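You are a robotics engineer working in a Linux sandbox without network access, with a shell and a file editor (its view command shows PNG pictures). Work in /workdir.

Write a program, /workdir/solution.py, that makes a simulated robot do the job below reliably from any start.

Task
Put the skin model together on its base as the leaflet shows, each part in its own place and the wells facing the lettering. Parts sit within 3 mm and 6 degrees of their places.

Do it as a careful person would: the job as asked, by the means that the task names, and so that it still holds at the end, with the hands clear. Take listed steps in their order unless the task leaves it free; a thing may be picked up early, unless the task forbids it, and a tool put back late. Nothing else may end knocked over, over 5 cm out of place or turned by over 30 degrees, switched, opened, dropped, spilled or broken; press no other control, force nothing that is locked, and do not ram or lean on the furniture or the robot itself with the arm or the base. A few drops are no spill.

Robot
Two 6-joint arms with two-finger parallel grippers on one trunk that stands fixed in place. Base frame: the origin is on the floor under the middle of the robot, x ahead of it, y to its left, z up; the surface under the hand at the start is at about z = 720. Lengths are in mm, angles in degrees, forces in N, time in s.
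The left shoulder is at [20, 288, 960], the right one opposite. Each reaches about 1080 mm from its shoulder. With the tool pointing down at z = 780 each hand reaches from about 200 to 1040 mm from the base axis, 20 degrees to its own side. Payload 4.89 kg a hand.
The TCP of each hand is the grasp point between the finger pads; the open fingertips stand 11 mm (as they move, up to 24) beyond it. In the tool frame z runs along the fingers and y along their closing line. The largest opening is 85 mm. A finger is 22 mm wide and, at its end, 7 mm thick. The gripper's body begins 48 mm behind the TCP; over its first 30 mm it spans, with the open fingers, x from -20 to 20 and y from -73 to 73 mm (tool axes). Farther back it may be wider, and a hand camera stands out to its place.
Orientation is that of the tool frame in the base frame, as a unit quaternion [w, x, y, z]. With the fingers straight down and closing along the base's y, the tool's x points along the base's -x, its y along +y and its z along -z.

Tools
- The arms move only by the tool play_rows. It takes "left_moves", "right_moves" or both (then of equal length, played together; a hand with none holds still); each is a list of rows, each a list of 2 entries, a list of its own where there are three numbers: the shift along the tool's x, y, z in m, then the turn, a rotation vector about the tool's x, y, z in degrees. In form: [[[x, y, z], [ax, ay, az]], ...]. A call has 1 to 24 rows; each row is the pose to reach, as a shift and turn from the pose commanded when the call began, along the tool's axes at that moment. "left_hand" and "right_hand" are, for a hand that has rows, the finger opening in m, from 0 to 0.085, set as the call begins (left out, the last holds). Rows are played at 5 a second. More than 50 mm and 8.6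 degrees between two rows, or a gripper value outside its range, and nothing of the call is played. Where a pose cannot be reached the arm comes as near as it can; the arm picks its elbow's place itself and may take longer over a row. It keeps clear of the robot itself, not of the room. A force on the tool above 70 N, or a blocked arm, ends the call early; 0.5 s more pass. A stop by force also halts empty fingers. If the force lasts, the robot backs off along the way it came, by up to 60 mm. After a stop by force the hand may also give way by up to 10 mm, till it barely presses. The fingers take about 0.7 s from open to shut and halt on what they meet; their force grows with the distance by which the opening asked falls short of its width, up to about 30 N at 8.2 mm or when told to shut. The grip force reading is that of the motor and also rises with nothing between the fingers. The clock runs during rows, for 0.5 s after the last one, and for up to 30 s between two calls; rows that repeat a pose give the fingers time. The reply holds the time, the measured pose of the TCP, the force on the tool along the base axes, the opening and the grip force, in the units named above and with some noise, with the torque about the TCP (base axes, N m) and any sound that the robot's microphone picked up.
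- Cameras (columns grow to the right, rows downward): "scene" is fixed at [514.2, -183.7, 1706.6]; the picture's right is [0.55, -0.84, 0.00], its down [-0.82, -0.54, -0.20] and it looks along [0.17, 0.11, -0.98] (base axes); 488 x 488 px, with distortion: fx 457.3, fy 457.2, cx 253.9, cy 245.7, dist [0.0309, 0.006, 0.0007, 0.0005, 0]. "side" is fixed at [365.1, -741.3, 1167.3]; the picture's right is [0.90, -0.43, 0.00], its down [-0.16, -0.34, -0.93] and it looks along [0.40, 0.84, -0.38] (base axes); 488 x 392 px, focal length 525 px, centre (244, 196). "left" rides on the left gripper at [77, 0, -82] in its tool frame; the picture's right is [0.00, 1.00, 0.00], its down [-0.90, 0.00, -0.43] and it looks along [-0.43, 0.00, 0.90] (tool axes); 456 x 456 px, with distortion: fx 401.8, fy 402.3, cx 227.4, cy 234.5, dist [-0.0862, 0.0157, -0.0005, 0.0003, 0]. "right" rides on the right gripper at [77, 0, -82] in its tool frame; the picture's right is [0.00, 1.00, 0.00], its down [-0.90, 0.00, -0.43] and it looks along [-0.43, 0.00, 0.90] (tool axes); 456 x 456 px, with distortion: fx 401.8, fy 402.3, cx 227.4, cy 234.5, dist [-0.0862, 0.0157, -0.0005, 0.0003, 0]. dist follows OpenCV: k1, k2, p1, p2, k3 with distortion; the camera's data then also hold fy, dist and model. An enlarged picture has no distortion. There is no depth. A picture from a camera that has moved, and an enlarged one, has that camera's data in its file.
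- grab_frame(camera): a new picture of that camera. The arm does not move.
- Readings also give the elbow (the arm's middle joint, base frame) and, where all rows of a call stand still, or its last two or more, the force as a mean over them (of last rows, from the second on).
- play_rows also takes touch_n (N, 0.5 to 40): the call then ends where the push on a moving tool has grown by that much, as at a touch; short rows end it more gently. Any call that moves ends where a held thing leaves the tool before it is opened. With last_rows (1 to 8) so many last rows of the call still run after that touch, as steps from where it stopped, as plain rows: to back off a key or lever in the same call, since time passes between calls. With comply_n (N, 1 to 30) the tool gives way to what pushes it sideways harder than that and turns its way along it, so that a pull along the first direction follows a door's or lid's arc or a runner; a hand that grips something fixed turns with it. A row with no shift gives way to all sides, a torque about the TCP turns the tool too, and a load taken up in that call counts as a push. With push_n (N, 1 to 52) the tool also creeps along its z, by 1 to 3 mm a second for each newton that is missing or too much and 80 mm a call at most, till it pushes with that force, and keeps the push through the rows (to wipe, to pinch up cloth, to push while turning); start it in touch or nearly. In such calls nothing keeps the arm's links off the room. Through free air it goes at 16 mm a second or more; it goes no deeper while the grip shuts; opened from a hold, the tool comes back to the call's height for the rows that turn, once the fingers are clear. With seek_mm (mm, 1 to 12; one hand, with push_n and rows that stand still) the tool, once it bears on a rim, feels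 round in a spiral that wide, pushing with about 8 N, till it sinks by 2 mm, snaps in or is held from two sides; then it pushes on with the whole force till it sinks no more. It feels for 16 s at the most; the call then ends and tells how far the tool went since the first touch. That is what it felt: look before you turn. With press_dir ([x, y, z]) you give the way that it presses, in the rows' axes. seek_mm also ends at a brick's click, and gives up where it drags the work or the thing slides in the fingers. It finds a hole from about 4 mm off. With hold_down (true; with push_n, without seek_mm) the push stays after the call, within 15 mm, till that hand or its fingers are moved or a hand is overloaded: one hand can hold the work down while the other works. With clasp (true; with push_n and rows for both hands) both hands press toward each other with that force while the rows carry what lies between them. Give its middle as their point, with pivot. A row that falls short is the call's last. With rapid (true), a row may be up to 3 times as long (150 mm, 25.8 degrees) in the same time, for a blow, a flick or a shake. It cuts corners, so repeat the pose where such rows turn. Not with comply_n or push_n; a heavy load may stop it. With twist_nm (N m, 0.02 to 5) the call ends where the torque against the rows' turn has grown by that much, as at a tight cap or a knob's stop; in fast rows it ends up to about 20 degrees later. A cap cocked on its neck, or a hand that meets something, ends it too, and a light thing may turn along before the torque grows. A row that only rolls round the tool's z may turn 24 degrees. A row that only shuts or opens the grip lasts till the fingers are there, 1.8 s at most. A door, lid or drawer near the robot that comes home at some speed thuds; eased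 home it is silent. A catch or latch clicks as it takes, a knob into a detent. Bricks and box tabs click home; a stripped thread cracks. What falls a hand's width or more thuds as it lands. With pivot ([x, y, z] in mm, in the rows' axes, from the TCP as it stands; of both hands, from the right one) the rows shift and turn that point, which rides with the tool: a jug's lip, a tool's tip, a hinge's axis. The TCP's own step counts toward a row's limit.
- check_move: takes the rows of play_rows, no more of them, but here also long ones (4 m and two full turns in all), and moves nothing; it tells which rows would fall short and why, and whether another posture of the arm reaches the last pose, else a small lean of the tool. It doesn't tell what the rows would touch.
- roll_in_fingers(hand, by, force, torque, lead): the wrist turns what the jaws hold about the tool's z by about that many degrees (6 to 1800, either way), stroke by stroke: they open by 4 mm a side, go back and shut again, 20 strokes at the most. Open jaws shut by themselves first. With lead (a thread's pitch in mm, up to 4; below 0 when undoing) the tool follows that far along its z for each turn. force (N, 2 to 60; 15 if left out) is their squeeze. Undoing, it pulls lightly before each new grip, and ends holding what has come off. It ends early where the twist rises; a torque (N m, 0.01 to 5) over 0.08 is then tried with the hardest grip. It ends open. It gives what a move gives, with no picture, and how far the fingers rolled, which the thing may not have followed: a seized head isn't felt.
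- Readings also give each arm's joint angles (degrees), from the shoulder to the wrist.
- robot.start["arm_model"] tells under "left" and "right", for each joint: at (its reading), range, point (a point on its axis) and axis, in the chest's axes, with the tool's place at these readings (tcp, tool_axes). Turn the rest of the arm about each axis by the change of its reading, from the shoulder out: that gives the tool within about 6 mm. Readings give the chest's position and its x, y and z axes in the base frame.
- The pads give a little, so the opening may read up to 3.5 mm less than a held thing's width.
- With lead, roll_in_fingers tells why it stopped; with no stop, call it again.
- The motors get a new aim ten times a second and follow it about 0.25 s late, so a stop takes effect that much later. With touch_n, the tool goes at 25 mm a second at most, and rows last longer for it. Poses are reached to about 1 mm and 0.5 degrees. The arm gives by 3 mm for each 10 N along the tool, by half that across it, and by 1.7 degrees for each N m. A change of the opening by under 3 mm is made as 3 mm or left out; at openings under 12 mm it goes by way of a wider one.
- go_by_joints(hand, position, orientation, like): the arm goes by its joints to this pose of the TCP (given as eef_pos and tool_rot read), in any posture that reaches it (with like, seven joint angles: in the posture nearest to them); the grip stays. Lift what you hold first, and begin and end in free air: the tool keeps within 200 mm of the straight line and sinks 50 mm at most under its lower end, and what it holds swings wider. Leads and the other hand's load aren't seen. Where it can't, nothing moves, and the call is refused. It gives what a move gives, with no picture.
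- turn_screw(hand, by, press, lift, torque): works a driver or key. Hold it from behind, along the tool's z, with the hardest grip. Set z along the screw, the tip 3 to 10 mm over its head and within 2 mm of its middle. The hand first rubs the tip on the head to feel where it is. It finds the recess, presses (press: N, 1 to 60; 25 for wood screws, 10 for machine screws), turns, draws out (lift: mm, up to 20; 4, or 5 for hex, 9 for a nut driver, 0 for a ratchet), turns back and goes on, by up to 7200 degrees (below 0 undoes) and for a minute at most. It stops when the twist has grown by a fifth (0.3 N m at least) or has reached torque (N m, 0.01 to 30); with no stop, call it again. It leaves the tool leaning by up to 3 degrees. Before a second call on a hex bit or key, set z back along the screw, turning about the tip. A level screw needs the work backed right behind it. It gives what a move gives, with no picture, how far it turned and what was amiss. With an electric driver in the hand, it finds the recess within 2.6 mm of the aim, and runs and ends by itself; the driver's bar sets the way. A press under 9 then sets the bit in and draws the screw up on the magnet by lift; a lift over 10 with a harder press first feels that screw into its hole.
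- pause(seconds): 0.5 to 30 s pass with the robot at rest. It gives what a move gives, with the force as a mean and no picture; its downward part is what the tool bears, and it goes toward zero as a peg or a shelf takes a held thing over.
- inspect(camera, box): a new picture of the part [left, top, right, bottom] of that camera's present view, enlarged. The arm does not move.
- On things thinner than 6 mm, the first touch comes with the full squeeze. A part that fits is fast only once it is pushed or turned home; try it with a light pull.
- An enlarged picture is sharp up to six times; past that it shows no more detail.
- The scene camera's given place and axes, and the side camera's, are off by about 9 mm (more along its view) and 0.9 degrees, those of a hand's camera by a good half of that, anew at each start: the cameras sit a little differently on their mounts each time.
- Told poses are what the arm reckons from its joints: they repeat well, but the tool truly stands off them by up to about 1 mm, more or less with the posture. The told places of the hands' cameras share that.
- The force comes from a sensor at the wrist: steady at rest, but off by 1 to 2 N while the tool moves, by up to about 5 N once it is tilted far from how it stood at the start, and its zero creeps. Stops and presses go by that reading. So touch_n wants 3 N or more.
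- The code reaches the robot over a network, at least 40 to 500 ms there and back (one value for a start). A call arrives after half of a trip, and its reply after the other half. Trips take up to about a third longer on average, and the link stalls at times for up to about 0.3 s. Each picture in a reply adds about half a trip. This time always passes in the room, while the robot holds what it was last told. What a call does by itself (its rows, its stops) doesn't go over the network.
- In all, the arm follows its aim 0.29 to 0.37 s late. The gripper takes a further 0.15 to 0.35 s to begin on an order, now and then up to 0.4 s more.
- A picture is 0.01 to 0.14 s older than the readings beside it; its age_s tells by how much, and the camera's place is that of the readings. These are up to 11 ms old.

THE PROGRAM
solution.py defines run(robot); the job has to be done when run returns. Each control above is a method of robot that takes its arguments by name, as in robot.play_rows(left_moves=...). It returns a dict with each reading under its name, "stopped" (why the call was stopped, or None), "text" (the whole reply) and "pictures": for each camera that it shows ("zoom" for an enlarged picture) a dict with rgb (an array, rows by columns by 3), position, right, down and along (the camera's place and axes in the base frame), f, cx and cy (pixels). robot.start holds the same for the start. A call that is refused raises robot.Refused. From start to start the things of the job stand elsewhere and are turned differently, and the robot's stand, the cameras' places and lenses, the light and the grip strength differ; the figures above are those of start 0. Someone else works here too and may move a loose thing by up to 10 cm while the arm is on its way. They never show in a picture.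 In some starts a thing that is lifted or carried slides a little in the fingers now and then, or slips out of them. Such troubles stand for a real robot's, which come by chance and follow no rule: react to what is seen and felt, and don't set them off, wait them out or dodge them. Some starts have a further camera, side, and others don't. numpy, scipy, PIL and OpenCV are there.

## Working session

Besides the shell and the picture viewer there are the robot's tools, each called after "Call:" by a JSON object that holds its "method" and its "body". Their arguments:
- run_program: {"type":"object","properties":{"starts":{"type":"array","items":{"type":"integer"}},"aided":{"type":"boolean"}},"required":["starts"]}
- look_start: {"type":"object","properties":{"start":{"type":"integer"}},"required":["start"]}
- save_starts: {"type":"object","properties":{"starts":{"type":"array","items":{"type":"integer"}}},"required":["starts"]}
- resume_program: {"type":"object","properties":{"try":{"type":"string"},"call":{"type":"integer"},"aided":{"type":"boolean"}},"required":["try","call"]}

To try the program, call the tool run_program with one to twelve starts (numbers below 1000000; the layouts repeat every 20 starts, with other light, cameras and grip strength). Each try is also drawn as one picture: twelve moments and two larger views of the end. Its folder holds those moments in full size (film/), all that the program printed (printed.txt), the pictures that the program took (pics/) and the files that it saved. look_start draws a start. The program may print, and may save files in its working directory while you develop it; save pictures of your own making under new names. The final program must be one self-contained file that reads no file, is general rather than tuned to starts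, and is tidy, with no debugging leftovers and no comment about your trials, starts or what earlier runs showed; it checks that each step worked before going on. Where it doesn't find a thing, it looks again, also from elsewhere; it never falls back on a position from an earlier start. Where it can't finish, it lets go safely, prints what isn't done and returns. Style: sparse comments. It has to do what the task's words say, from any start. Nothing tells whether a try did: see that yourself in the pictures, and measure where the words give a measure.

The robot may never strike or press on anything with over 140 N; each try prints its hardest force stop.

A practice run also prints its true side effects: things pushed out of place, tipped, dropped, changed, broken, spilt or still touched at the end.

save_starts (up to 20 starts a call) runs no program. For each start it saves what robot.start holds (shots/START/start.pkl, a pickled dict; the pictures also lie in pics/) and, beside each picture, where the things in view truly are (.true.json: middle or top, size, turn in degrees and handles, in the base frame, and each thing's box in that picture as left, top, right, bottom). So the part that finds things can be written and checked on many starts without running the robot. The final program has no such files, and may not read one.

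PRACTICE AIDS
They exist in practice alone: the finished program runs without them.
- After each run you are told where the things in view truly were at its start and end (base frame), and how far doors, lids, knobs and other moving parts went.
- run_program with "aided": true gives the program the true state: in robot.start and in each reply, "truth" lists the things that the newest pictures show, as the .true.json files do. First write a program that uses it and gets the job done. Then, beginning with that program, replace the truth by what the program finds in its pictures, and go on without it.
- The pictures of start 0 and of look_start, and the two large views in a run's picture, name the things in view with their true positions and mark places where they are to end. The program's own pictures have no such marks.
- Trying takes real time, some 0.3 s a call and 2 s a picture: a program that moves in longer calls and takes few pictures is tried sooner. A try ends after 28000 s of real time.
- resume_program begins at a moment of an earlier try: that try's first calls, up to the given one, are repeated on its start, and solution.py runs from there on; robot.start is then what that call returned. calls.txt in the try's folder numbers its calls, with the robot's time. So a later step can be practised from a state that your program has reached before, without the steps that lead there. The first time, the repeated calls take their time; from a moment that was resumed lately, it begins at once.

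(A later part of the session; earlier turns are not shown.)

```bash
cd /workdir; cat > tab.py <<'E'
import json,glob,pickle,sys
names=['skin model base','fat layer','dermis layer','epidermis layer','model artery','model vein','hair follicle','sweat gland','nerve ending']
for s in range(20):
    th={}
    for f in glob.glob(f'shots/{s}/pics/*.true.json'):
        for t in json.load(open(f))['things']:
            th[(t['name'],tuple(t['centre']) if 'centre' in t else None)]=t
    d=pickle.load(open(f'shots/{s}/start.pkl','rb'))
    print('==',s,d['left_eef_pos'],d['right_eef_pos'],list(d['pictures']), d['pictures']['scene']['position'],d['pictures']['scene']['f'],d['pictures']['scene']['rgb'].shape,d['pictures']['left']['f'],d['pictures']['left']['rgb'].shape,d['pictures']['left']['position']-d['left_eef_pos'],d['pictures']['left']['along'])
    for n in names:
        for k,t in th.items():
            if k[0]==n: print('  ',n,t['centre'],t['size'],t['yaw'],t['tilt'],t['foot_top_z'],[x for x in t if x not in('name','centre','size','yaw','tilt','foot_top_z','box')])
    print('   other:',sorted(set(k[0] for k in th if k[0] not in names)))
E
python3 tab.py
```

```text
== 0 [544.5, 133.0, 1049.7] [506.4, -317.3, 1064.0] ['scene', 'right', 'left', 'side'] [ 514.2 -183.7 1706.6] 457.3 (488, 488, 3) 401.8 (456, 456, 3) [-77.2  -1.3  82.6] [ 4.293e-01 -7.000e-04 -9.032e-01]
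   skin model base [705.0, -10.0, 776.0] [190.0, 110.0, 96.0] -90.0 0 [728.0, 824.0] []
   fat layer [870.0, 120.0, 741.0] [152.0, 56.0, 26.0] -90.0 0 [728.0, 754.0] []
   dermis layer [900.0, -180.0, 746.0] [152.0, 56.0, 36.0] -88.0 0 [728.0, 764.0] []
   epidermis layer [801.0, -10.0, 734.0] [152.0, 56.0, 13.0] -90.0 0 [728.0, 741.0] []
   model artery [750.0, 190.0, 742.0] [12.0, 84.0, 12.0] -90.0 0 [736.0, 748.0] []
   model vein [750.0, -210.0, 742.0] [12.0, 84.0, 12.0] -90.0 0 [736.0, 748.0] []
   hair follicle [660.0, 215.0, 762.0] [14.0, 14.0, 68.0] -90.0 0 [728.0, 796.0] []
   hair follicle [660.0, -235.0, 762.0] [14.0, 14.0, 68.0] -90.0 0 [728.0, 796.0] []
   sweat gland [663.0, -299.0, 743.0] [14.0, 14.0, 46.0] 109.0 0 [720.0, 766.0] []
   nerve ending [653.0, 270.0, 740.0] [14.0, 14.0, 40.0] -69.0 0 [720.0, 760.0] []
   other: ['orange toner plug', 'purple toner plug', 'red toner plug', 'yellow toner plug']
== 1 [545.1, 291.4, 982.1] [585.8, -258.6, 1046.2] ['scene', 'right', 'left', 'side'] [ 391.9  -31.1 1701.9] 581.3 (488, 488, 3) 401.8 (456, 456, 3) [-77.3  -1.   82.3] [ 0.4296  0.0011 -0.903 ]
   fat layer [858.0, 271.0, 741.0] [152.0, 56.0, 26.0] 84.0 0 [728.0, 754.0] []
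   dermis layer [870.0, -40.0, 746.0] [152.0, 56.0, 36.0] -90.0 0 [728.0, 764.0] []
   epidermis layer [801.0, 90.0, 734.0] [152.0, 56.0, 13.0] -90.0 0 [728.0, 741.0] []
   model artery [750.0, 290.0, 742.0] [12.0, 84.0, 12.0] -90.0 0 [736.0, 748.0] []
   model vein [750.0, -110.0, 742.0] [12.0, 84.0, 12.0] -90.0 0 [736.0, 748.0] []
   hair follicle [660.0, 315.0, 762.0] [14.0, 14.0, 68.0] -90.0 0 [728.0, 796.0] []
   hair follicle [660.0, -135.0, 762.0] [14.0, 14.0, 68.0] -90.0 0 [728.0, 796.0] []
   sweat gland [667.0, -64.0, 751.0] [14.0, 14.0, 46.0] 111.0 0 [728.0, 774.0] []
   nerve ending [657.0, 227.0, 748.0] [14.0, 14.0, 40.0] -111.0 0 [728.0, 768.0] []
   other: ['orange toner plug', 'purple toner plug', 'red toner plug', 'yellow toner plug']
== 2 [659.0, 252.7, 1074.8] [637.0, -374.7, 1062.5] ['scene', 'right', 'left', 'side'] [ 513.1  -34.4 1777.5] 592.2 (488, 488, 3) 401.8 (456, 456, 3) [-77.1  -0.8  82.4] [ 4.316e-01  5.000e-04 -9.021e-01]
   fat layer [880.0, 210.0, 741.0] [152.0, 56.0, 26.0] 83.0 0 [728.0, 754.0] []
   dermis layer [870.0, -90.0, 746.0] [152.0, 56.0, 36.0] -90.0 0 [728.0, 764.0] []
   epidermis layer [849.0, 77.0, 734.0] [152.0, 56.0, 13.0] 0.0 0 [728.0, 741.0] []
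   model artery [750.0, 240.0, 742.0] [12.0, 84.0, 12.0] -90.0 0 [736.0, 748.0] []
   model vein [750.0, -160.0, 742.0] [12.0, 84.0, 12.0] -90.0 0 [736.0, 748.0] []
   hair follicle [660.0, 265.0, 762.0] [14.0, 14.0, 68.0] -90.0 0 [728.0, 796.0] []
   hair follicle [660.0, -185.0, 762.0] [14.0, 14.0, 68.0] -90.0 0 [728.0, 796.0] []
   sweat gland [655.0, -246.0, 743.0] [14.0, 14.0, 46.0] 49.0 0 [720.0, 766.0] []
   nerve ending [577.0, 160.0, 740.0] [14.0, 14.0, 40.0] -25.0 0 [720.0, 760.0] []
   other: ['blue toner plug', 'orange toner plug', 'purple toner plug', 'red toner plug']
== 3 [548.3, 117.5, 1049.3] [542.9, -259.5, 1014.3] ['scene', 'right', 'left', 'side'] [ 554.4  113.3 1691.2] 496.4 (488, 488, 3) 401.8 (456, 456, 3) [-77.5  -0.9  82.5] [ 4.317e-01 -1.000e-04 -9.020e-01]
   skin model base [705.0, -10.0, 776.0] [190.0, 110.0, 96.0] -90.0 0 [728.0, 824.0] []
   fat layer [870.0, 120.0, 741.0] [152.0, 56.0, 26.0] -90.0 0 [728.0, 754.0] []
   dermis layer [874.0, -180.0, 746.0] [152.0, 56.0, 36.0] -92.0 0 [728.0, 764.0] []
   epidermis layer [801.0, -10.0, 734.0] [152.0, 56.0, 13.0] -90.0 0 [728.0, 741.0] []
   model artery [750.0, 190.0, 742.0] [12.0, 84.0, 12.0] -90.0 0 [736.0, 748.0] []
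   model vein [750.0, -210.0, 742.0] [12.0, 84.0, 12.0] -90.0 0 [736.0, 748.0] []
   hair follicle [660.0, 215.0, 762.0] [14.0, 14.0, 68.0] -90.0 0 [728.0, 796.0] []
   hair follicle [660.0, -235.0, 762.0] [14.0, 14.0, 68.0] -90.0 0 [728.0, 796.0] []
   sweat gland [666.0, -161.0, 751.0] [14.0, 14.0, 46.0] -122.0 0 [728.0, 774.0] []
   nerve ending [606.0, 288.0, 740.0] [14.0, 14.0, 40.0] -168.0 0 [720.0, 760.0] []
   other: ['orange toner plug', 'purple toner plug', 'red toner plug', 'yellow toner plug']
== 4 [545.0, 130.5, 1007.2] [587.1, -254.5, 1033.7] ['scene', 'right', 'left', 'side'] [ 511.9  172.3 1671.5] 451.2 (488, 488, 3) 401.8 (456, 456, 3) [-77.2  -1.   82.4] [ 0.4301 -0.0011 -0.9027]
   skin model base [705.0, 40.0, 776.0] [190.0, 110.0, 96.0] -90.0 0 [728.0, 824.0] []
   fat layer [870.0, 170.0, 741.0] [152.0, 56.0, 26.0] -90.0 0 [728.0, 754.0] []
   dermis layer [870.0, -90.0, 746.0] [152.0, 56.0, 36.0] -90.0 0 [728.0, 764.0] []
   epidermis layer [801.0, 40.0, 734.0] [152.0, 56.0, 13.0] -90.0 0 [728.0, 741.0] []
   model artery [750.0, 240.0, 742.0] [12.0, 84.0, 12.0] -90.0 0 [736.0, 748.0] []
   model vein [750.0, -160.0, 742.0] [12.0, 84.0, 12.0] -90.0 0 [736.0, 748.0] []
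   hair follicle [660.0, 265.0, 762.0] [14.0, 14.0, 68.0] -90.0 0 [728.0, 796.0] []
   hair follicle [660.0, -185.0, 762.0] [14.0, 14.0, 68.0] -90.0 0 [728.0, 796.0] []
   sweat gland [692.0, -243.0, 743.0] [14.0, 14.0, 46.0] 42.0 0 [720.0, 766.0] []
   nerve ending [583.0, 248.0, 740.0] [14.0, 14.0, 40.0] 86.0 0 [720.0, 760.0] []
   other: ['orange toner plug', 'purple toner plug', 'red toner plug', 'yellow toner plug']
== 5 [724.6, 317.8, 983.0] [671.0, -327.5, 1015.0] ['scene', 'right', 'left', 'side'] [ 419.2 -130.1 1653.3] 479.9 (488, 488, 3) 401.8 (456, 456, 3) [-77.2  -1.1  82.3] [ 4.315e-01 -1.000e-04 -9.021e-01]
   fat layer [870.0, 170.0, 741.0] [152.0, 56.0, 26.0] -90.0 0 [728.0, 754.0] []
   dermis layer [895.0, -99.0, 746.0] [152.0, 56.0, 36.0] -84.0 0 [728.0, 764.0] []
   epidermis layer [801.0, 40.0, 734.0] [152.0, 56.0, 13.0] -90.0 0 [728.0, 741.0] []
   model artery [750.0, 240.0, 742.0] [12.0, 84.0, 12.0] -90.0 0 [736.0, 748.0] []
   model vein [750.0, -160.0, 742.0] [12.0, 84.0, 12.0] -90.0 0 [736.0, 748.0] []
   hair follicle [660.0, 265.0, 762.0] [14.0, 14.0, 68.0] -90.0 0 [728.0, 796.0] []
   hair follicle [660.0, -185.0, 762.0] [14.0, 14.0, 68.0] -90.0 0 [728.0, 796.0] []
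   sweat gland [694.0, -126.0, 751.0] [14.0, 14.0, 46.0] 119.0 0 [728.0, 774.0] []
   nerve ending [620.0, 190.0, 748.0] [14.0, 14.0, 40.0] -56.0 0 [728.0, 768.0] []
   other: ['purple face towel', 'purple toner plug', 'red toner plug', 'yellow toner plug']
== 6 [686.0, 206.9, 1017.4] [708.6, -328.3, 994.2] ['scene', 'right', 'left', 'side'] [ 408.6 -133.2 1703.4] 546.7 (488, 488, 3) 401.8 (456, 456, 3) [-77.4  -1.   82.5] [ 0.4306  0.0011 -0.9026]
   fat layer [887.0, 190.0, 741.0] [152.0, 56.0, 26.0] 89.0 0 [728.0, 754.0] []
   dermis layer [887.0, -22.0, 746.0] [152.0, 56.0, 36.0] -94.0 0 [728.0, 764.0] []
   epidermis layer [801.0, 40.0, 734.0] [152.0, 56.0, 13.0] -90.0 0 [728.0, 741.0] []
   model artery [750.0, 240.0, 742.0] [12.0, 84.0, 12.0] -90.0 0 [736.0, 748.0] []
   model vein [750.0, -160.0, 742.0] [12.0, 84.0, 12.0] -90.0 0 [736.0, 748.0] []
   hair follicle [660.0, 265.0, 762.0] [14.0, 14.0, 68.0] -90.0 0 [728.0, 796.0] []
   hair follicle [660.0, -185.0, 762.0] [14.0, 14.0, 68.0] -90.0 0 [728.0, 796.0] []
   sweat gland [660.0, -135.0, 751.0] [14.0, 14.0, 46.0] -90.0 0 [728.0, 774.0] []
   nerve ending [583.0, 285.0, 740.0] [14.0, 14.0, 40.0] -47.0 0 [720.0, 760.0] []
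   other: ['orange toner plug', 'purple toner plug', 'red toner plug', 'yellow toner plug']
== 7 [534.3, 169.9, 1080.8] [608.9, -281.4, 1036.1] ['scene', 'right', 'left', 'side'] [ 545.1 -171.7 1679.6] 505.5 (488, 488, 3) 401.8 (456, 456, 3) [-77.2  -0.8  82.5] [ 4.306e-01  2.000e-04 -9.026e-01]
   fat layer [870.0, 170.0, 741.0] [152.0, 56.0, 26.0] -90.0 0 [728.0, 754.0] []
   dermis layer [900.0, -152.0, 746.0] [152.0, 56.0, 36.0] -93.0 0 [728.0, 764.0] []
   epidermis layer [801.0, 40.0, 734.0] [152.0, 56.0, 13.0] -90.0 0 [728.0, 741.0] []
   model artery [750.0, 240.0, 742.0] [12.0, 84.0, 12.0] -90.0 0 [736.0, 748.0] []
   model vein [750.0, -160.0, 742.0] [12.0, 84.0, 12.0] -90.0 0 [736.0, 748.0] []
   hair follicle [660.0, 265.0, 762.0] [14.0, 14.0, 68.0] -90.0 0 [728.0, 796.0] []
   hair follicle [660.0, -185.0, 762.0] [14.0, 14.0, 68.0] -90.0 0 [728.0, 796.0] []
   sweat gland [696.0, -196.0, 751.0] [14.0, 14.0, 46.0] -8.0 0 [728.0, 774.0] []
   nerve ending [619.0, 176.0, 748.0] [14.0, 14.0, 40.0] 124.0 0 [728.0, 768.0] []
   other: ['orange toner plug', 'purple toner plug', 'red toner plug', 'yellow toner plug']
== 8 [535.7, 165.1, 999.7] [635.7, -349.0, 1017.0] ['scene', 'right', 'left', 'side'] [ 371.  -119.3 1687.3] 471.1 (488, 488, 3) 401.8 (456, 456, 3) [-77.   -1.2  82.7] [ 4.295e-01  6.000e-04 -9.031e-01]
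   fat layer [870.0, 170.0, 741.0] [152.0, 56.0, 26.0] -90.0 0 [728.0, 754.0] []
   dermis layer [898.0, -138.0, 746.0] [152.0, 56.0, 36.0] 93.0 0 [728.0, 764.0] []
   epidermis layer [801.0, 40.0, 734.0] [152.0, 56.0, 13.0] -90.0 0 [728.0, 741.0] []
   model artery [750.0, 240.0, 742.0] [12.0, 84.0, 12.0] -90.0 0 [736.0, 748.0] []
   model vein [750.0, -160.0, 742.0] [12.0, 84.0, 12.0] -90.0 0 [736.0, 748.0] []
   hair follicle [660.0, 265.0, 762.0] [14.0, 14.0, 68.0] -90.0 0 [728.0, 796.0] []
   hair follicle [660.0, -185.0, 762.0] [14.0, 14.0, 68.0] -90.0 0 [728.0, 796.0] []
   sweat gland [690.0, -249.0, 743.0] [14.0, 14.0, 46.0] 161.0 0 [720.0, 766.0] []
   nerve ending [587.0, 367.0, 740.0] [14.0, 14.0, 40.0] 22.0 0 [720.0, 760.0] []
   other: ['orange toner plug', 'purple toner plug', 'red toner plug', 'yellow toner plug']
== 9 [526.5, 191.1, 1080.3] [630.9, -292.2, 1024.8] ['scene', 'right', 'left', 'side'] [ 496.5 -173.7 1669.7] 494.9 (488, 488, 3) 401.8 (456, 456, 3) [-77.   -1.   82.5] [ 4.297e-01 -7.000e-04 -9.030e-01]
   fat layer [870.0, 220.0, 741.0] [152.0, 56.0, 26.0] -90.0 0 [728.0, 754.0] []
   dermis layer [882.0, 21.0, 746.0] [152.0, 56.0, 36.0] -81.0 0 [728.0, 764.0] []
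   epidermis layer [801.0, 90.0, 734.0] [152.0, 56.0, 13.0] -90.0 0 [728.0, 741.0] []
   model artery [750.0, 290.0, 742.0] [12.0, 84.0, 12.0] -90.0 0 [736.0, 748.0] []
   model vein [750.0, -110.0, 742.0] [12.0, 84.0, 12.0] -90.0 0 [736.0, 748.0] []
   hair follicle [660.0, 315.0, 762.0] [14.0, 14.0, 68.0] -90.0 0 [728.0, 796.0] []
   hair follicle [660.0, -135.0, 762.0] [14.0, 14.0, 68.0] -90.0 0 [728.0, 796.0] []
   sweat gland [677.0, -199.0, 727.0] [14.0, 14.0, 46.0] 0.0 90 [717.0, 737.0] []
   nerve ending [631.0, 348.0, 740.0] [14.0, 14.0, 40.0] -169.0 0 [720.0, 760.0] []
   other: ['orange toner plug', 'purple toner plug', 'red toner plug', 'yellow toner plug']
== 10 [522.0, 203.4, 1065.1] [597.4, -294.2, 1021.0] ['scene', 'right', 'left', 'side'] [ 521.6  -39.6 1701.9] 504.8 (488, 488, 3) 401.8 (456, 456, 3) [-77.   -1.1  82.4] [ 4.298e-01  2.000e-04 -9.029e-01]
   fat layer [870.0, 170.0, 741.0] [152.0, 56.0, 26.0] -90.0 0 [728.0, 754.0] []
   dermis layer [870.0, -90.0, 746.0] [152.0, 56.0, 36.0] -90.0 0 [728.0, 764.0] []
   epidermis layer [801.0, 40.0, 734.0] [152.0, 56.0, 13.0] -90.0 0 [728.0, 741.0] []
   model artery [750.0, 240.0, 742.0] [12.0, 84.0, 12.0] -90.0 0 [736.0, 748.0] []
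   model vein [750.0, -160.0, 742.0] [12.0, 84.0, 12.0] -90.0 0 [736.0, 748.0] []
   hair follicle [660.0, 265.0, 762.0] [14.0, 14.0, 68.0] -90.0 0 [728.0, 796.0] []
   hair follicle [660.0, -185.0, 762.0] [14.0, 14.0, 68.0] -90.0 0 [728.0, 796.0] []
   sweat gland [676.0, -241.0, 743.0] [14.0, 14.0, 46.0] 137.0 0 [720.0, 766.0] []
   nerve ending [567.0, 314.0, 740.0] [14.0, 14.0, 40.0] -53.0 0 [720.0, 760.0] []
   other: ['orange toner plug', 'purple toner plug', 'red toner plug', 'yellow toner plug']
== 11 [690.1, 243.9, 1015.9] [589.8, -263.2, 1052.6] ['scene', 'right', 'left', 'side'] [ 512.3   57.3 1700.8] 631.7 (488, 488, 3) 401.8 (456, 456, 3) [-77.4  -1.1  82.6] [ 4.312e-01  8.000e-04 -9.023e-01]
   skin model base [705.0, 40.0, 776.0] [190.0, 110.0, 96.0] -90.0 0 [728.0, 824.0] []
   fat layer [859.0, 229.0, 741.0] [152.0, 56.0, 26.0] -80.0 0 [728.0, 754.0] []
   dermis layer [870.0, -90.0, 746.0] [152.0, 56.0, 36.0] -90.0 0 [728.0, 764.0] []
   epidermis layer [801.0, 40.0, 734.0] [152.0, 56.0, 13.0] -90.0 0 [728.0, 741.0] []
   model artery [750.0, 240.0, 742.0] [12.0, 84.0, 12.0] -90.0 0 [736.0, 748.0] []
   model vein [750.0, -160.0, 742.0] [12.0, 84.0, 12.0] -90.0 0 [736.0, 748.0] []
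   hair follicle [660.0, 265.0, 762.0] [14.0, 14.0, 68.0] -90.0 0 [728.0, 796.0] []
   hair follicle [660.0, -185.0, 762.0] [14.0, 14.0, 68.0] -90.0 0 [728.0, 796.0] []
   sweat gland [699.0, -109.0, 751.0] [14.0, 14.0, 46.0] -70.0 0 [728.0, 774.0] []
   nerve ending [583.0, 343.0, 740.0] [14.0, 14.0, 40.0] 85.0 0 [720.0, 760.0] []
   other: ['purple face towel', 'purple toner plug', 'red toner plug', 'yellow toner plug']
== 12 [539.1, 154.0, 976.8] [579.0, -358.4, 1061.2] ['scene', 'right', 'left', 'side'] [ 552.2  128.5 1705.3] 491.1 (488, 488, 3) 401.8 (456, 456, 3) [-79.6  -1.1  81. ] [ 0.4302 -0.0014 -0.9027]
   skin model base [705.0, -10.0, 776.0] [190.0, 110.0, 96.0] -90.0 0 [728.0, 824.0] []
   fat layer [870.0, 120.0, 741.0] [152.0, 56.0, 26.0] -90.0 0 [728.0, 754.0] []
   dermis layer [870.0, -140.0, 746.0] [152.0, 56.0, 36.0] -90.0 0 [728.0, 764.0] []
   epidermis layer [801.0, -10.0, 734.0] [152.0, 56.0, 13.0] -90.0 0 [728.0, 741.0] []
   model artery [750.0, 190.0, 742.0] [12.0, 84.0, 12.0] -90.0 0 [736.0, 748.0] []
   model vein [750.0, -210.0, 742.0] [12.0, 84.0, 12.0] -90.0 0 [736.0, 748.0] []
   hair follicle [660.0, 215.0, 762.0] [14.0, 14.0, 68.0] -90.0 0 [728.0, 796.0] []
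   hair follicle [660.0, -235.0, 762.0] [14.0, 14.0, 68.0] -90.0 0 [728.0, 796.0] []
   sweat gland [660.0, -185.0, 751.0] [14.0, 14.0, 46.0] -90.0 0 [728.0, 774.0] []
   nerve ending [588.0, 295.0, 740.0] [14.0, 14.0, 40.0] -47.0 0 [720.0, 760.0] []
   other: ['orange toner plug', 'purple toner plug', 'red toner plug', 'yellow toner plug']
== 13 [530.1, 180.8, 1035.9] [583.1, -310.7, 1073.6] ['scene', 'right', 'left', 'side'] [ 497.9  128.7 1734.9] 596.4 (488, 488, 3) 401.8 (456, 456, 3) [-81.3  -0.9  80.4] [ 0.4293 -0.0024 -0.9032]
   skin model base [705.0, 40.0, 776.0] [190.0, 110.0, 96.0] -90.0 0 [728.0, 824.0] []
   fat layer [853.0, 222.0, 741.0] [152.0, 56.0, 26.0] 107.0 0 [728.0, 754.0] []
   dermis layer [870.0, -90.0, 746.0] [152.0, 56.0, 36.0] -90.0 0 [728.0, 764.0] []
   epidermis layer [801.0, 40.0, 734.0] [152.0, 56.0, 13.0] -90.0 0 [728.0, 741.0] []
   model artery [750.0, 240.0, 742.0] [12.0, 84.0, 12.0] -90.0 0 [736.0, 748.0] []
   model vein [750.0, -160.0, 742.0] [12.0, 84.0, 12.0] -90.0 0 [736.0, 748.0] []
   hair follicle [660.0, 265.0, 762.0] [14.0, 14.0, 68.0] -90.0 0 [728.0, 796.0] []
   hair follicle [660.0, -185.0, 762.0] [14.0, 14.0, 68.0] -90.0 0 [728.0, 796.0] []
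   sweat gland [659.0, -95.0, 751.0] [14.0, 14.0, 46.0] -122.0 0 [728.0, 774.0] []
   nerve ending [654.0, 159.0, 748.0] [14.0, 14.0, 40.0] -11.0 0 [728.0, 768.0] []
   other: ['orange toner plug', 'purple toner plug', 'red toner plug', 'yellow toner plug']
== 14 [535.5, 321.2, 1034.7] [633.6, -164.1, 1002.0] ['scene', 'right', 'left', 'side'] [ 445.1  -64.4 1629.3] 569.2 (488, 488, 3) 401.8 (456, 456, 3) [-77.2  -1.1  82.3] [ 4.295e-01 -4.000e-04 -9.030e-01]
   fat layer [817.0, 288.0, 741.0] [152.0, 56.0, 26.0] 1.0 0 [728.0, 754.0] []
   dermis layer [870.0, 10.0, 746.0] [152.0, 56.0, 36.0] -90.0 0 [728.0, 764.0] []
   epidermis layer [851.0, 197.0, 734.0] [152.0, 56.0, 13.0] -178.0 0 [728.0, 741.0] []
   model artery [750.0, 340.0, 742.0] [12.0, 84.0, 12.0] -90.0 0 [736.0, 748.0] []
   model vein [750.0, -60.0, 742.0] [12.0, 84.0, 12.0] -90.0 0 [736.0, 748.0] []
   hair follicle [660.0, 365.0, 762.0] [14.0, 14.0, 68.0] -90.0 0 [728.0, 796.0] []
   hair follicle [660.0, -85.0, 762.0] [14.0, 14.0, 68.0] -90.0 0 [728.0, 796.0] []
   sweat gland [683.0, 14.0, 751.0] [14.0, 14.0, 46.0] 63.0 0 [728.0, 774.0] []
   nerve ending [671.0, 444.0, 740.0] [14.0, 14.0, 40.0] 142.0 0 [720.0, 760.0] []
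   other: ['orange toner plug', 'purple toner plug', 'red toner plug', 'yellow toner plug']
== 15 [639.1, 262.5, 1006.5] [602.7, -259.8, 1047.5] ['scene', 'right', 'left', 'side'] [ 447.3  125.2 1701.7] 594.5 (488, 488, 3) 401.8 (456, 456, 3) [-77.2  -1.1  82.5] [ 4.326e-01 -4.000e-04 -9.016e-01]
   skin model base [705.0, 40.0, 776.0] [190.0, 110.0, 96.0] -90.0 0 [728.0, 824.0] []
   fat layer [848.0, 234.0, 741.0] [152.0, 56.0, 26.0] -79.0 0 [728.0, 754.0] []
   dermis layer [884.0, -130.0, 746.0] [152.0, 56.0, 36.0] -95.0 0 [728.0, 764.0] []
   epidermis layer [801.0, 40.0, 734.0] [152.0, 56.0, 13.0] -90.0 0 [728.0, 741.0] []
   model artery [750.0, 240.0, 742.0] [12.0, 84.0, 12.0] -90.0 0 [736.0, 748.0] []
   model vein [750.0, -160.0, 742.0] [12.0, 84.0, 12.0] -90.0 0 [736.0, 748.0] []
   hair follicle [660.0, 265.0, 762.0] [14.0, 14.0, 68.0] -90.0 0 [728.0, 796.0] []
   hair follicle [660.0, -185.0, 762.0] [14.0, 14.0, 68.0] -90.0 0 [728.0, 796.0] []
   sweat gland [668.0, -91.0, 751.0] [14.0, 14.0, 46.0] -11.0 0 [728.0, 774.0] []
   nerve ending [669.0, 185.0, 748.0] [14.0, 14.0, 40.0] -117.0 0 [728.0, 768.0] []
   other: ['purple face towel', 'purple toner plug', 'red toner plug', 'yellow toner plug']
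== 16 [556.6, 306.5, 993.9] [532.2, -176.3, 979.2] ['scene', 'right', 'left', 'side'] [ 442.3   72.8 1696.7] 649.3 (488, 488, 3) 401.8 (456, 456, 3) [-77.1  -1.4  82.3] [ 4.299e-01 -4.000e-04 -9.029e-01]
   fat layer [868.0, 261.0, 741.0] [152.0, 56.0, 26.0] -115.0 0 [728.0, 754.0] []
   dermis layer [880.0, -90.0, 746.0] [152.0, 56.0, 36.0] -105.0 0 [728.0, 764.0] []
   epidermis layer [801.0, 90.0, 734.0] [152.0, 56.0, 13.0] -90.0 0 [728.0, 741.0] []
   model artery [750.0, 290.0, 742.0] [12.0, 84.0, 12.0] -90.0 0 [736.0, 748.0] []
   model vein [750.0, -110.0, 742.0] [12.0, 84.0, 12.0] -90.0 0 [736.0, 748.0] []
   hair follicle [660.0, 315.0, 762.0] [14.0, 14.0, 68.0] -90.0 0 [728.0, 796.0] []
   hair follicle [660.0, -135.0, 762.0] [14.0, 14.0, 68.0] -90.0 0 [728.0, 796.0] []
   sweat gland [692.0, -77.0, 751.0] [14.0, 14.0, 46.0] 14.0 0 [728.0, 774.0] []
   nerve ending [587.0, 162.0, 740.0] [14.0, 14.0, 40.0] -177.0 0 [720.0, 760.0] []
   other: ['orange toner plug', 'purple toner plug', 'red toner plug', 'yellow toner plug']
== 17 [558.3, 49.5, 1065.7] [480.3, -375.7, 1045.7] ['scene', 'right', 'left', 'side'] [ 528.9 -257.5 1689.1] 465.0 (488, 488, 3) 401.8 (456, 456, 3) [-77.1  -1.2  82.1] [ 4.306e-01  8.000e-04 -9.026e-01]
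   skin model base [705.0, -60.0, 776.0] [190.0, 110.0, 96.0] -90.0 0 [728.0, 824.0] []
   fat layer [894.0, -8.0, 741.0] [152.0, 56.0, 26.0] 94.0 0 [728.0, 754.0] []
   dermis layer [870.0, -190.0, 746.0] [152.0, 56.0, 36.0] -90.0 0 [728.0, 764.0] []
   epidermis layer [801.0, -60.0, 734.0] [152.0, 56.0, 13.0] -90.0 0 [728.0, 741.0] []
   model artery [750.0, 140.0, 742.0] [12.0, 84.0, 12.0] -90.0 0 [736.0, 748.0] []
   model vein [750.0, -260.0, 742.0] [12.0, 84.0, 12.0] -90.0 0 [736.0, 748.0] []
   hair follicle [660.0, 165.0, 762.0] [14.0, 14.0, 68.0] -90.0 0 [728.0, 796.0] []
   hair follicle [660.0, -285.0, 762.0] [14.0, 14.0, 68.0] -90.0 0 [728.0, 796.0] []
   sweat gland [690.0, -349.0, 743.0] [14.0, 14.0, 46.0] -12.0 0 [720.0, 766.0] []
   nerve ending [691.0, 169.0, 748.0] [14.0, 14.0, 40.0] -174.0 0 [728.0, 768.0] []
   other: ['orange toner plug', 'purple toner plug', 'red toner plug', 'yellow toner plug']
== 18 [537.9, 158.3, 1077.9] [493.3, -265.9, 1069.4] ['scene', 'right', 'left', 'side'] [ 524.7  108.1 1720.2] 448.9 (488, 488, 3) 401.8 (456, 456, 3) [-77.4  -1.   82.1] [ 0.4316  0.0019 -0.902 ]
   skin model base [705.0, 40.0, 776.0] [190.0, 110.0, 96.0] -90.0 0 [728.0, 824.0] []
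   fat layer [893.0, 206.0, 741.0] [152.0, 56.0, 26.0] -90.0 0 [728.0, 754.0] []
   dermis layer [870.0, -90.0, 746.0] [152.0, 56.0, 36.0] -90.0 0 [728.0, 764.0] []
   epidermis layer [801.0, 40.0, 734.0] [152.0, 56.0, 13.0] -90.0 0 [728.0, 741.0] []
   model artery [750.0, 240.0, 742.0] [12.0, 84.0, 12.0] -90.0 0 [736.0, 748.0] []
   model vein [750.0, -160.0, 742.0] [12.0, 84.0, 12.0] -90.0 0 [736.0, 748.0] []
   hair follicle [660.0, 265.0, 762.0] [14.0, 14.0, 68.0] -90.0 0 [728.0, 796.0] []
   hair follicle [660.0, -185.0, 762.0] [14.0, 14.0, 68.0] -90.0 0 [728.0, 796.0] []
   sweat gland [660.0, -238.0, 743.0] [14.0, 14.0, 46.0] -114.0 0 [720.0, 766.0] []
   nerve ending [699.0, 332.0, 740.0] [14.0, 14.0, 40.0] 29.0 0 [720.0, 760.0] []
   other: ['orange toner plug', 'purple toner plug', 'red toner plug', 'yellow toner plug']
== 19 [507.6, 237.3, 1017.9] [677.1, -310.6, 981.6] ['scene', 'right', 'left', 'side'] [ 355.5   32.4 2066.1] 671.8 (488, 488, 3) 401.8 (456, 456, 3) [-77.2  -0.9  82.5] [ 4.305e-01 -8.000e-04 -9.025e-01]
   fat layer [873.0, 239.0, 741.0] [152.0, 56.0, 26.0] 89.0 0 [728.0, 754.0] []
   dermis layer [898.0, -3.0, 746.0] [152.0, 56.0, 36.0] 93.0 0 [728.0, 764.0] []
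   epidermis layer [801.0, 40.0, 734.0] [152.0, 56.0, 13.0] -90.0 0 [728.0, 741.0] []
   model artery [750.0, 240.0, 742.0] [12.0, 84.0, 12.0] -90.0 0 [736.0, 748.0] []
   model vein [750.0, -160.0, 742.0] [12.0, 84.0, 12.0] -90.0 0 [736.0, 748.0] []
   hair follicle [660.0, 265.0, 762.0] [14.0, 14.0, 68.0] -90.0 0 [728.0, 796.0] []
   hair follicle [660.0, -185.0, 762.0] [14.0, 14.0, 68.0] -90.0 0 [728.0, 796.0] []
   sweat gland [682.0, -81.0, 751.0] [14.0, 14.0, 46.0] 71.0 0 [728.0, 774.0] []
   nerve ending [647.0, 179.0, 748.0] [14.0, 14.0, 40.0] 20.0 0 [728.0, 768.0] []
   other: ['orange toner plug', 'purple toner plug', 'red toner plug', 'yellow toner plug']
```

```bash
cd /workdir; mkdir -p v; cat > mont.py <<'E'
import pickle,cv2,numpy as np
for part,rng in enumerate([range(0,10),range(10,20)]):
    ims=[]
    for s in rng:
        d=pickle.load(open(f'shots/{s}/start.pkl','rb'))
        im=cv2.resize(d['pictures']['scene']['rgb'],(480,480),interpolation=cv2.INTER_AREA)[:,:,::-1].copy()
        cv2.putText(im,str(s),(5,25),0,0.9,(0,0,255),2); ims.append(im)
    ims+= [np.zeros_like(ims[0])]*2
    cv2.imwrite(f'v/scenes{part}.png',np.vstack([np.hstack(ims[i:i+4]) for i in (0,4,8)]))
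E
python3 mont.py
```

```text
(no output)
```

View /workdir/v/scenes0.png

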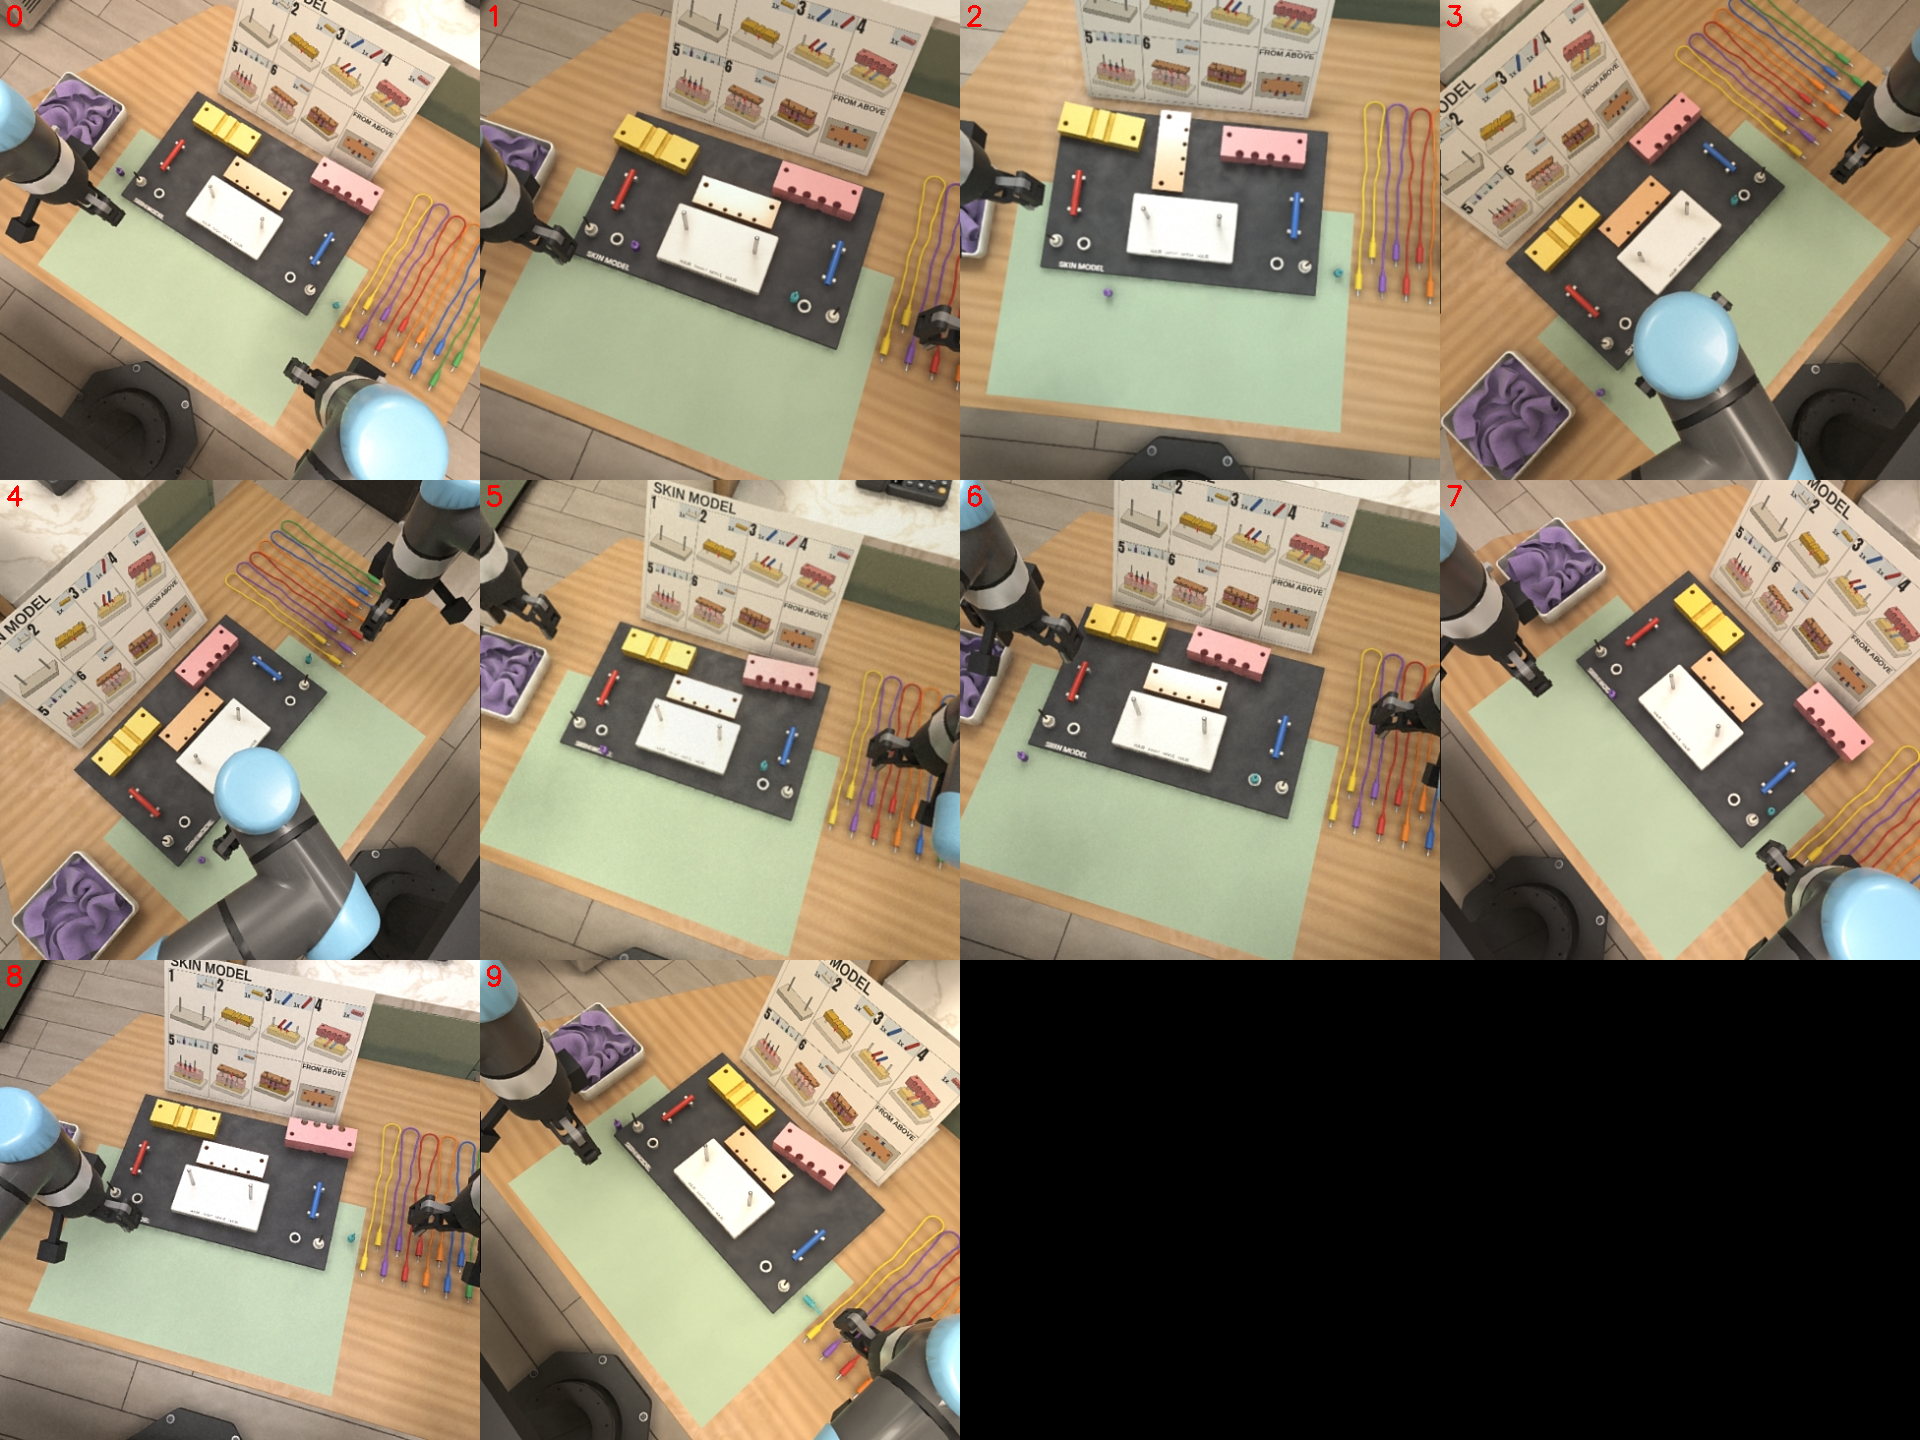

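View /workdir/v/scenes1.png

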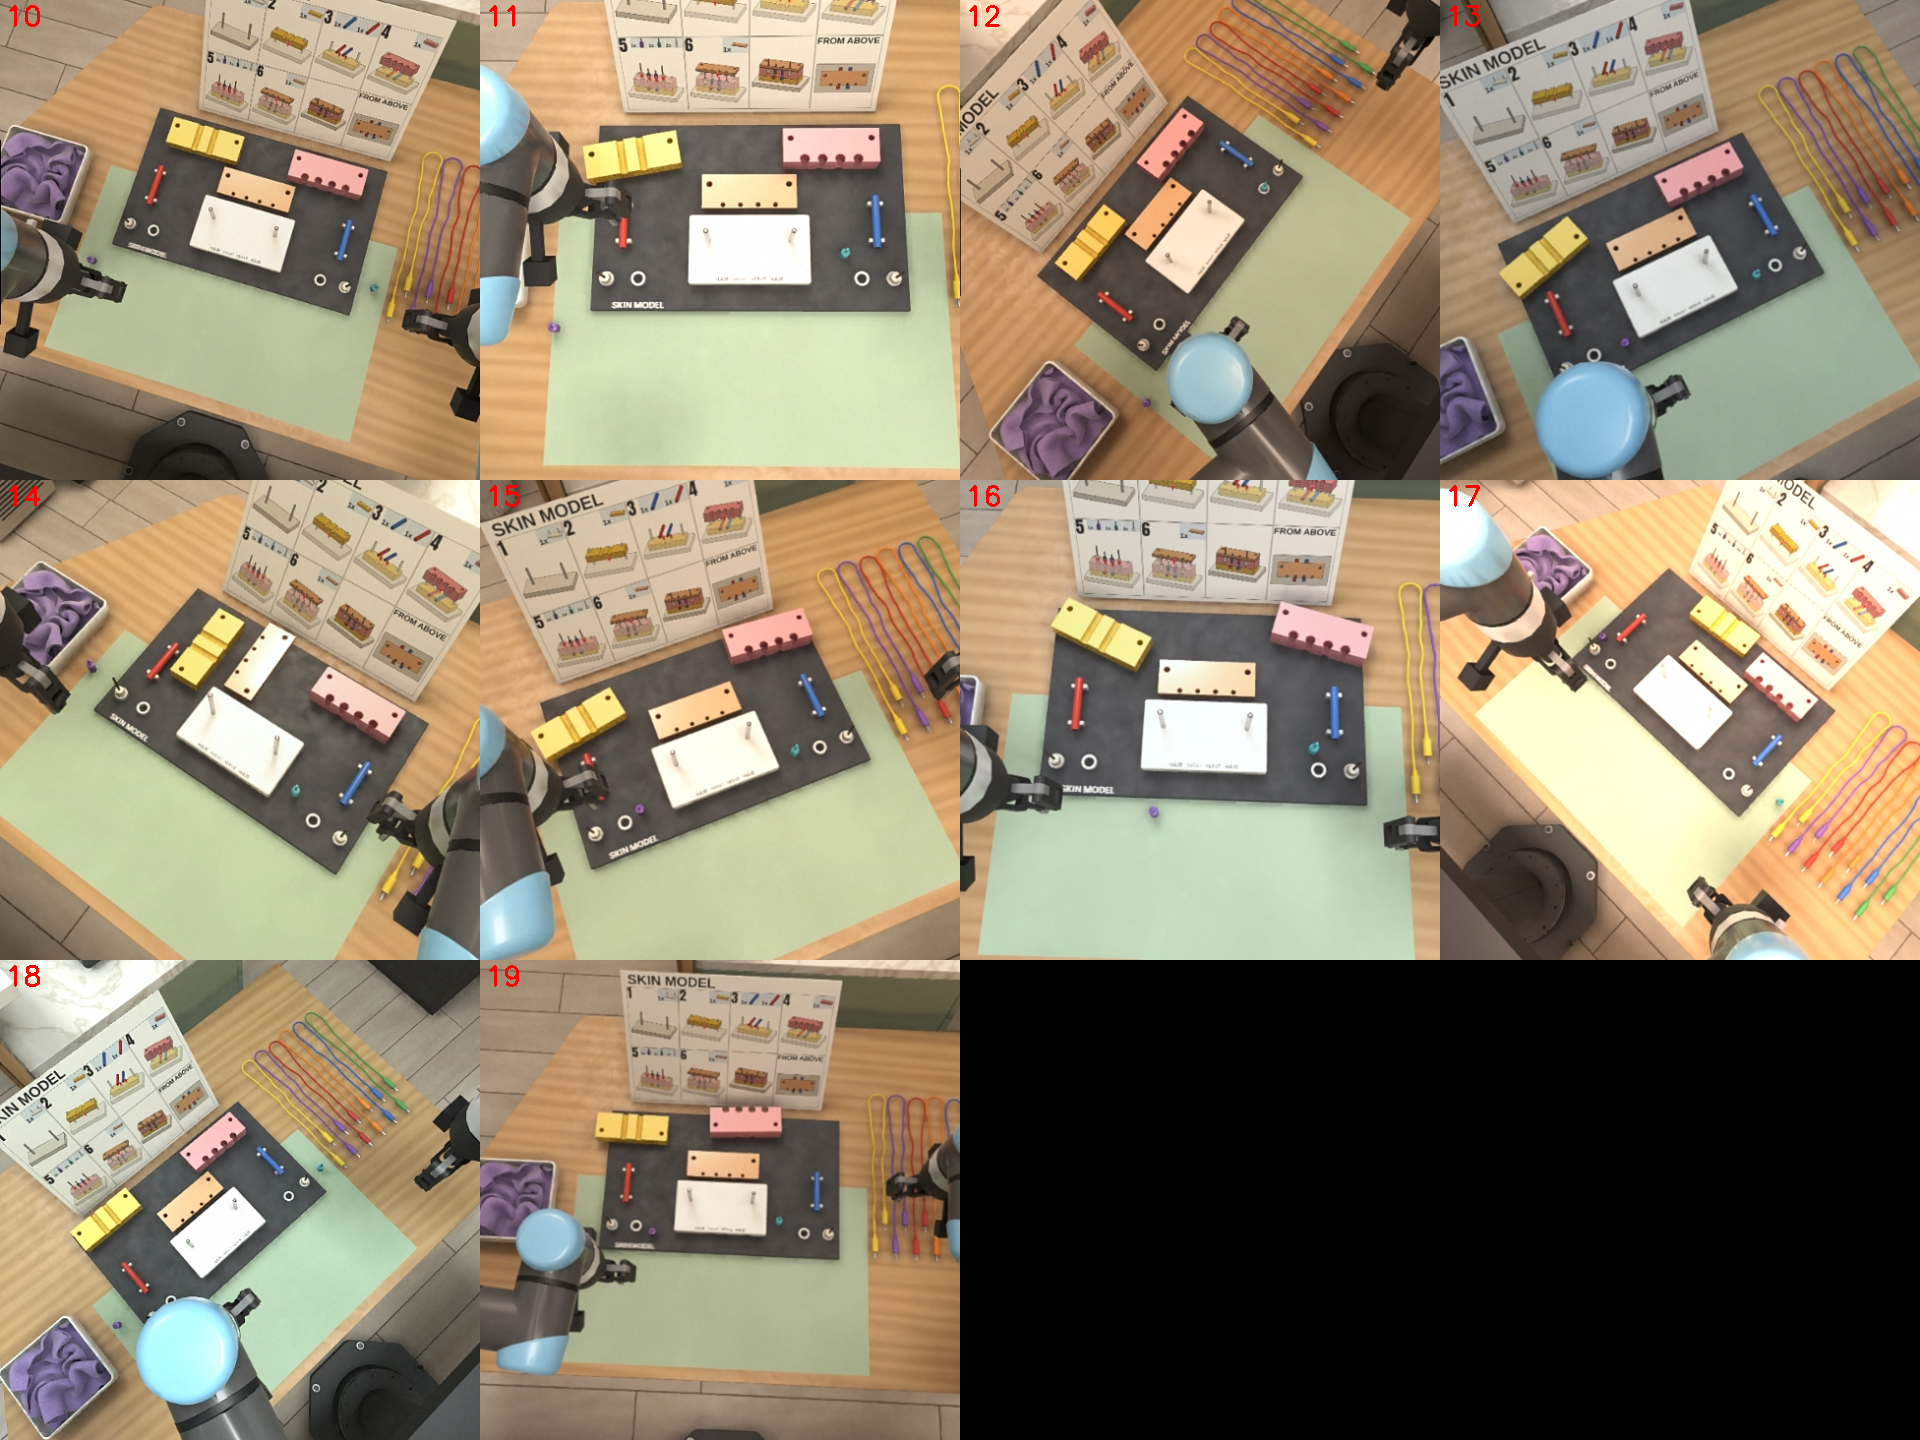

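```bash
cd /workdir; cat > lib0.py <<'E'
import numpy as np, cv2, pickle
from scipy.spatial.transform import Rotation as Rot
def R_of(q): return Rot.from_quat([q[1],q[2],q[3],q[0]]).as_matrix()
DOWN=np.diag([-1.,1,-1])
def Rz(a): return Rot.from_euler('z',a,degrees=True).as_matrix()
def Ry(a): return Rot.from_euler('y',a,degrees=True).as_matrix()
def Rx(a): return Rot.from_euler('x',a,degrees=True).as_matrix()
class B:
    def __init__(s,robot):
        s.r=robot; s.last=robot.start; s.n=0
    def pose(s,h): return np.array(s.last[h+'_eef_pos']),R_of(s.last[h+'_tool_rot'])
    def go(s,h,p,R,w=None,step=40,**kw):
        for it in range(6):
            p0,R0=s.pose(h)
            d=R0.T@(np.array(p,float)-p0); rv=Rot.from_matrix(R0.T@R).as_rotvec(degrees=True)
            n=int(max(1,np.ceil(np.linalg.norm(d)/step),np.ceil(np.linalg.norm(rv)/8)))
            rows=[[list(d*k/n/1000),list(rv*k/n)] for k in range(1,min(n,22)+1)]
            rows+=[rows[-1]]*2
            a={h+'_moves':rows}
            if w is not None: a[h+'_hand']=w/1000
            s.last=s.r.play_rows(**a,**kw)
            if n<=22 or s.last['stopped']: break
        print('go',h,np.round(p,1),'->',s.last[h+'_eef_pos'],s.last[h+'_tool_rot'],s.last[h+'_wrist_force'],s.last[h+'_width'],s.last['stopped'],s.last['t'],list(s.last['pictures']))
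        return s.last
    def save(s,name,rep):
        pickle.dump(dict(rep),open(name+'.pkl','wb'))
        for c,p in rep['pictures'].items():
            cv2.imwrite(f'{name}_{c}.png',p['rgb'][:,:,::-1])
    def shot(s,name,cam): 
        r=s.r.grab_frame(camera=cam); s.save(name,r); return r
    def zoom(s,name,cam,box):
        r=s.r.inspect(camera=cam,box=[int(b) for b in box]); s.save(name,r); return r
E
cat lib0.py > solution.py; cat >> solution.py <<'E'
def run(robot):
    b=B(robot)
    r=b.zoom('leaf','side',[290,60,488,270]); print(r['text']); print({k:(v if k!='rgb' else v.shape) for k,v in r['pictures']['zoom'].items()}); print(r.keys())
    b.zoom('s1','side',[150,160,290,290])
    b.zoom('s2','side',[250,170,350,270])
    b.zoom('s3','side',[340,200,460,320])
    b.zoom('s4','side',[260,270,360,370])
    b.go('left',[720,40,960],Ry(-35)@DOWN)
    print(b.last['text'])
    r=b.shot('l1','left'); print(r['text'])
    for i,box in enumerate([[0,0,228,228],[228,0,456,228],[0,150,228,378],[228,150,456,378],[114,60,342,288]]):
        b.zoom(f'l1z{i}','left',box)
    b.go('left',[680,-10,870],DOWN)
    b.shot('base','left')
    b.go('left',[790,-10,870],DOWN)
    b.shot('epi','left')
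    b.go('left',[850,120,850],DOWN)
    b.shot('fat','left')
    b.go('left',[740,190,830],DOWN)
    b.shot('art','left')
    b.go('left',[630,240,830],DOWN)
    b.shot('nerve','left')
    b.go('left',[550,300,950],DOWN)
    b.go('right',[630,-260,830],DOWN)
    b.shot('gland','right')
    b.go('right',[860,-180,860],DOWN)
    b.shot('derm','right')
E
```

```text
(no output)
```

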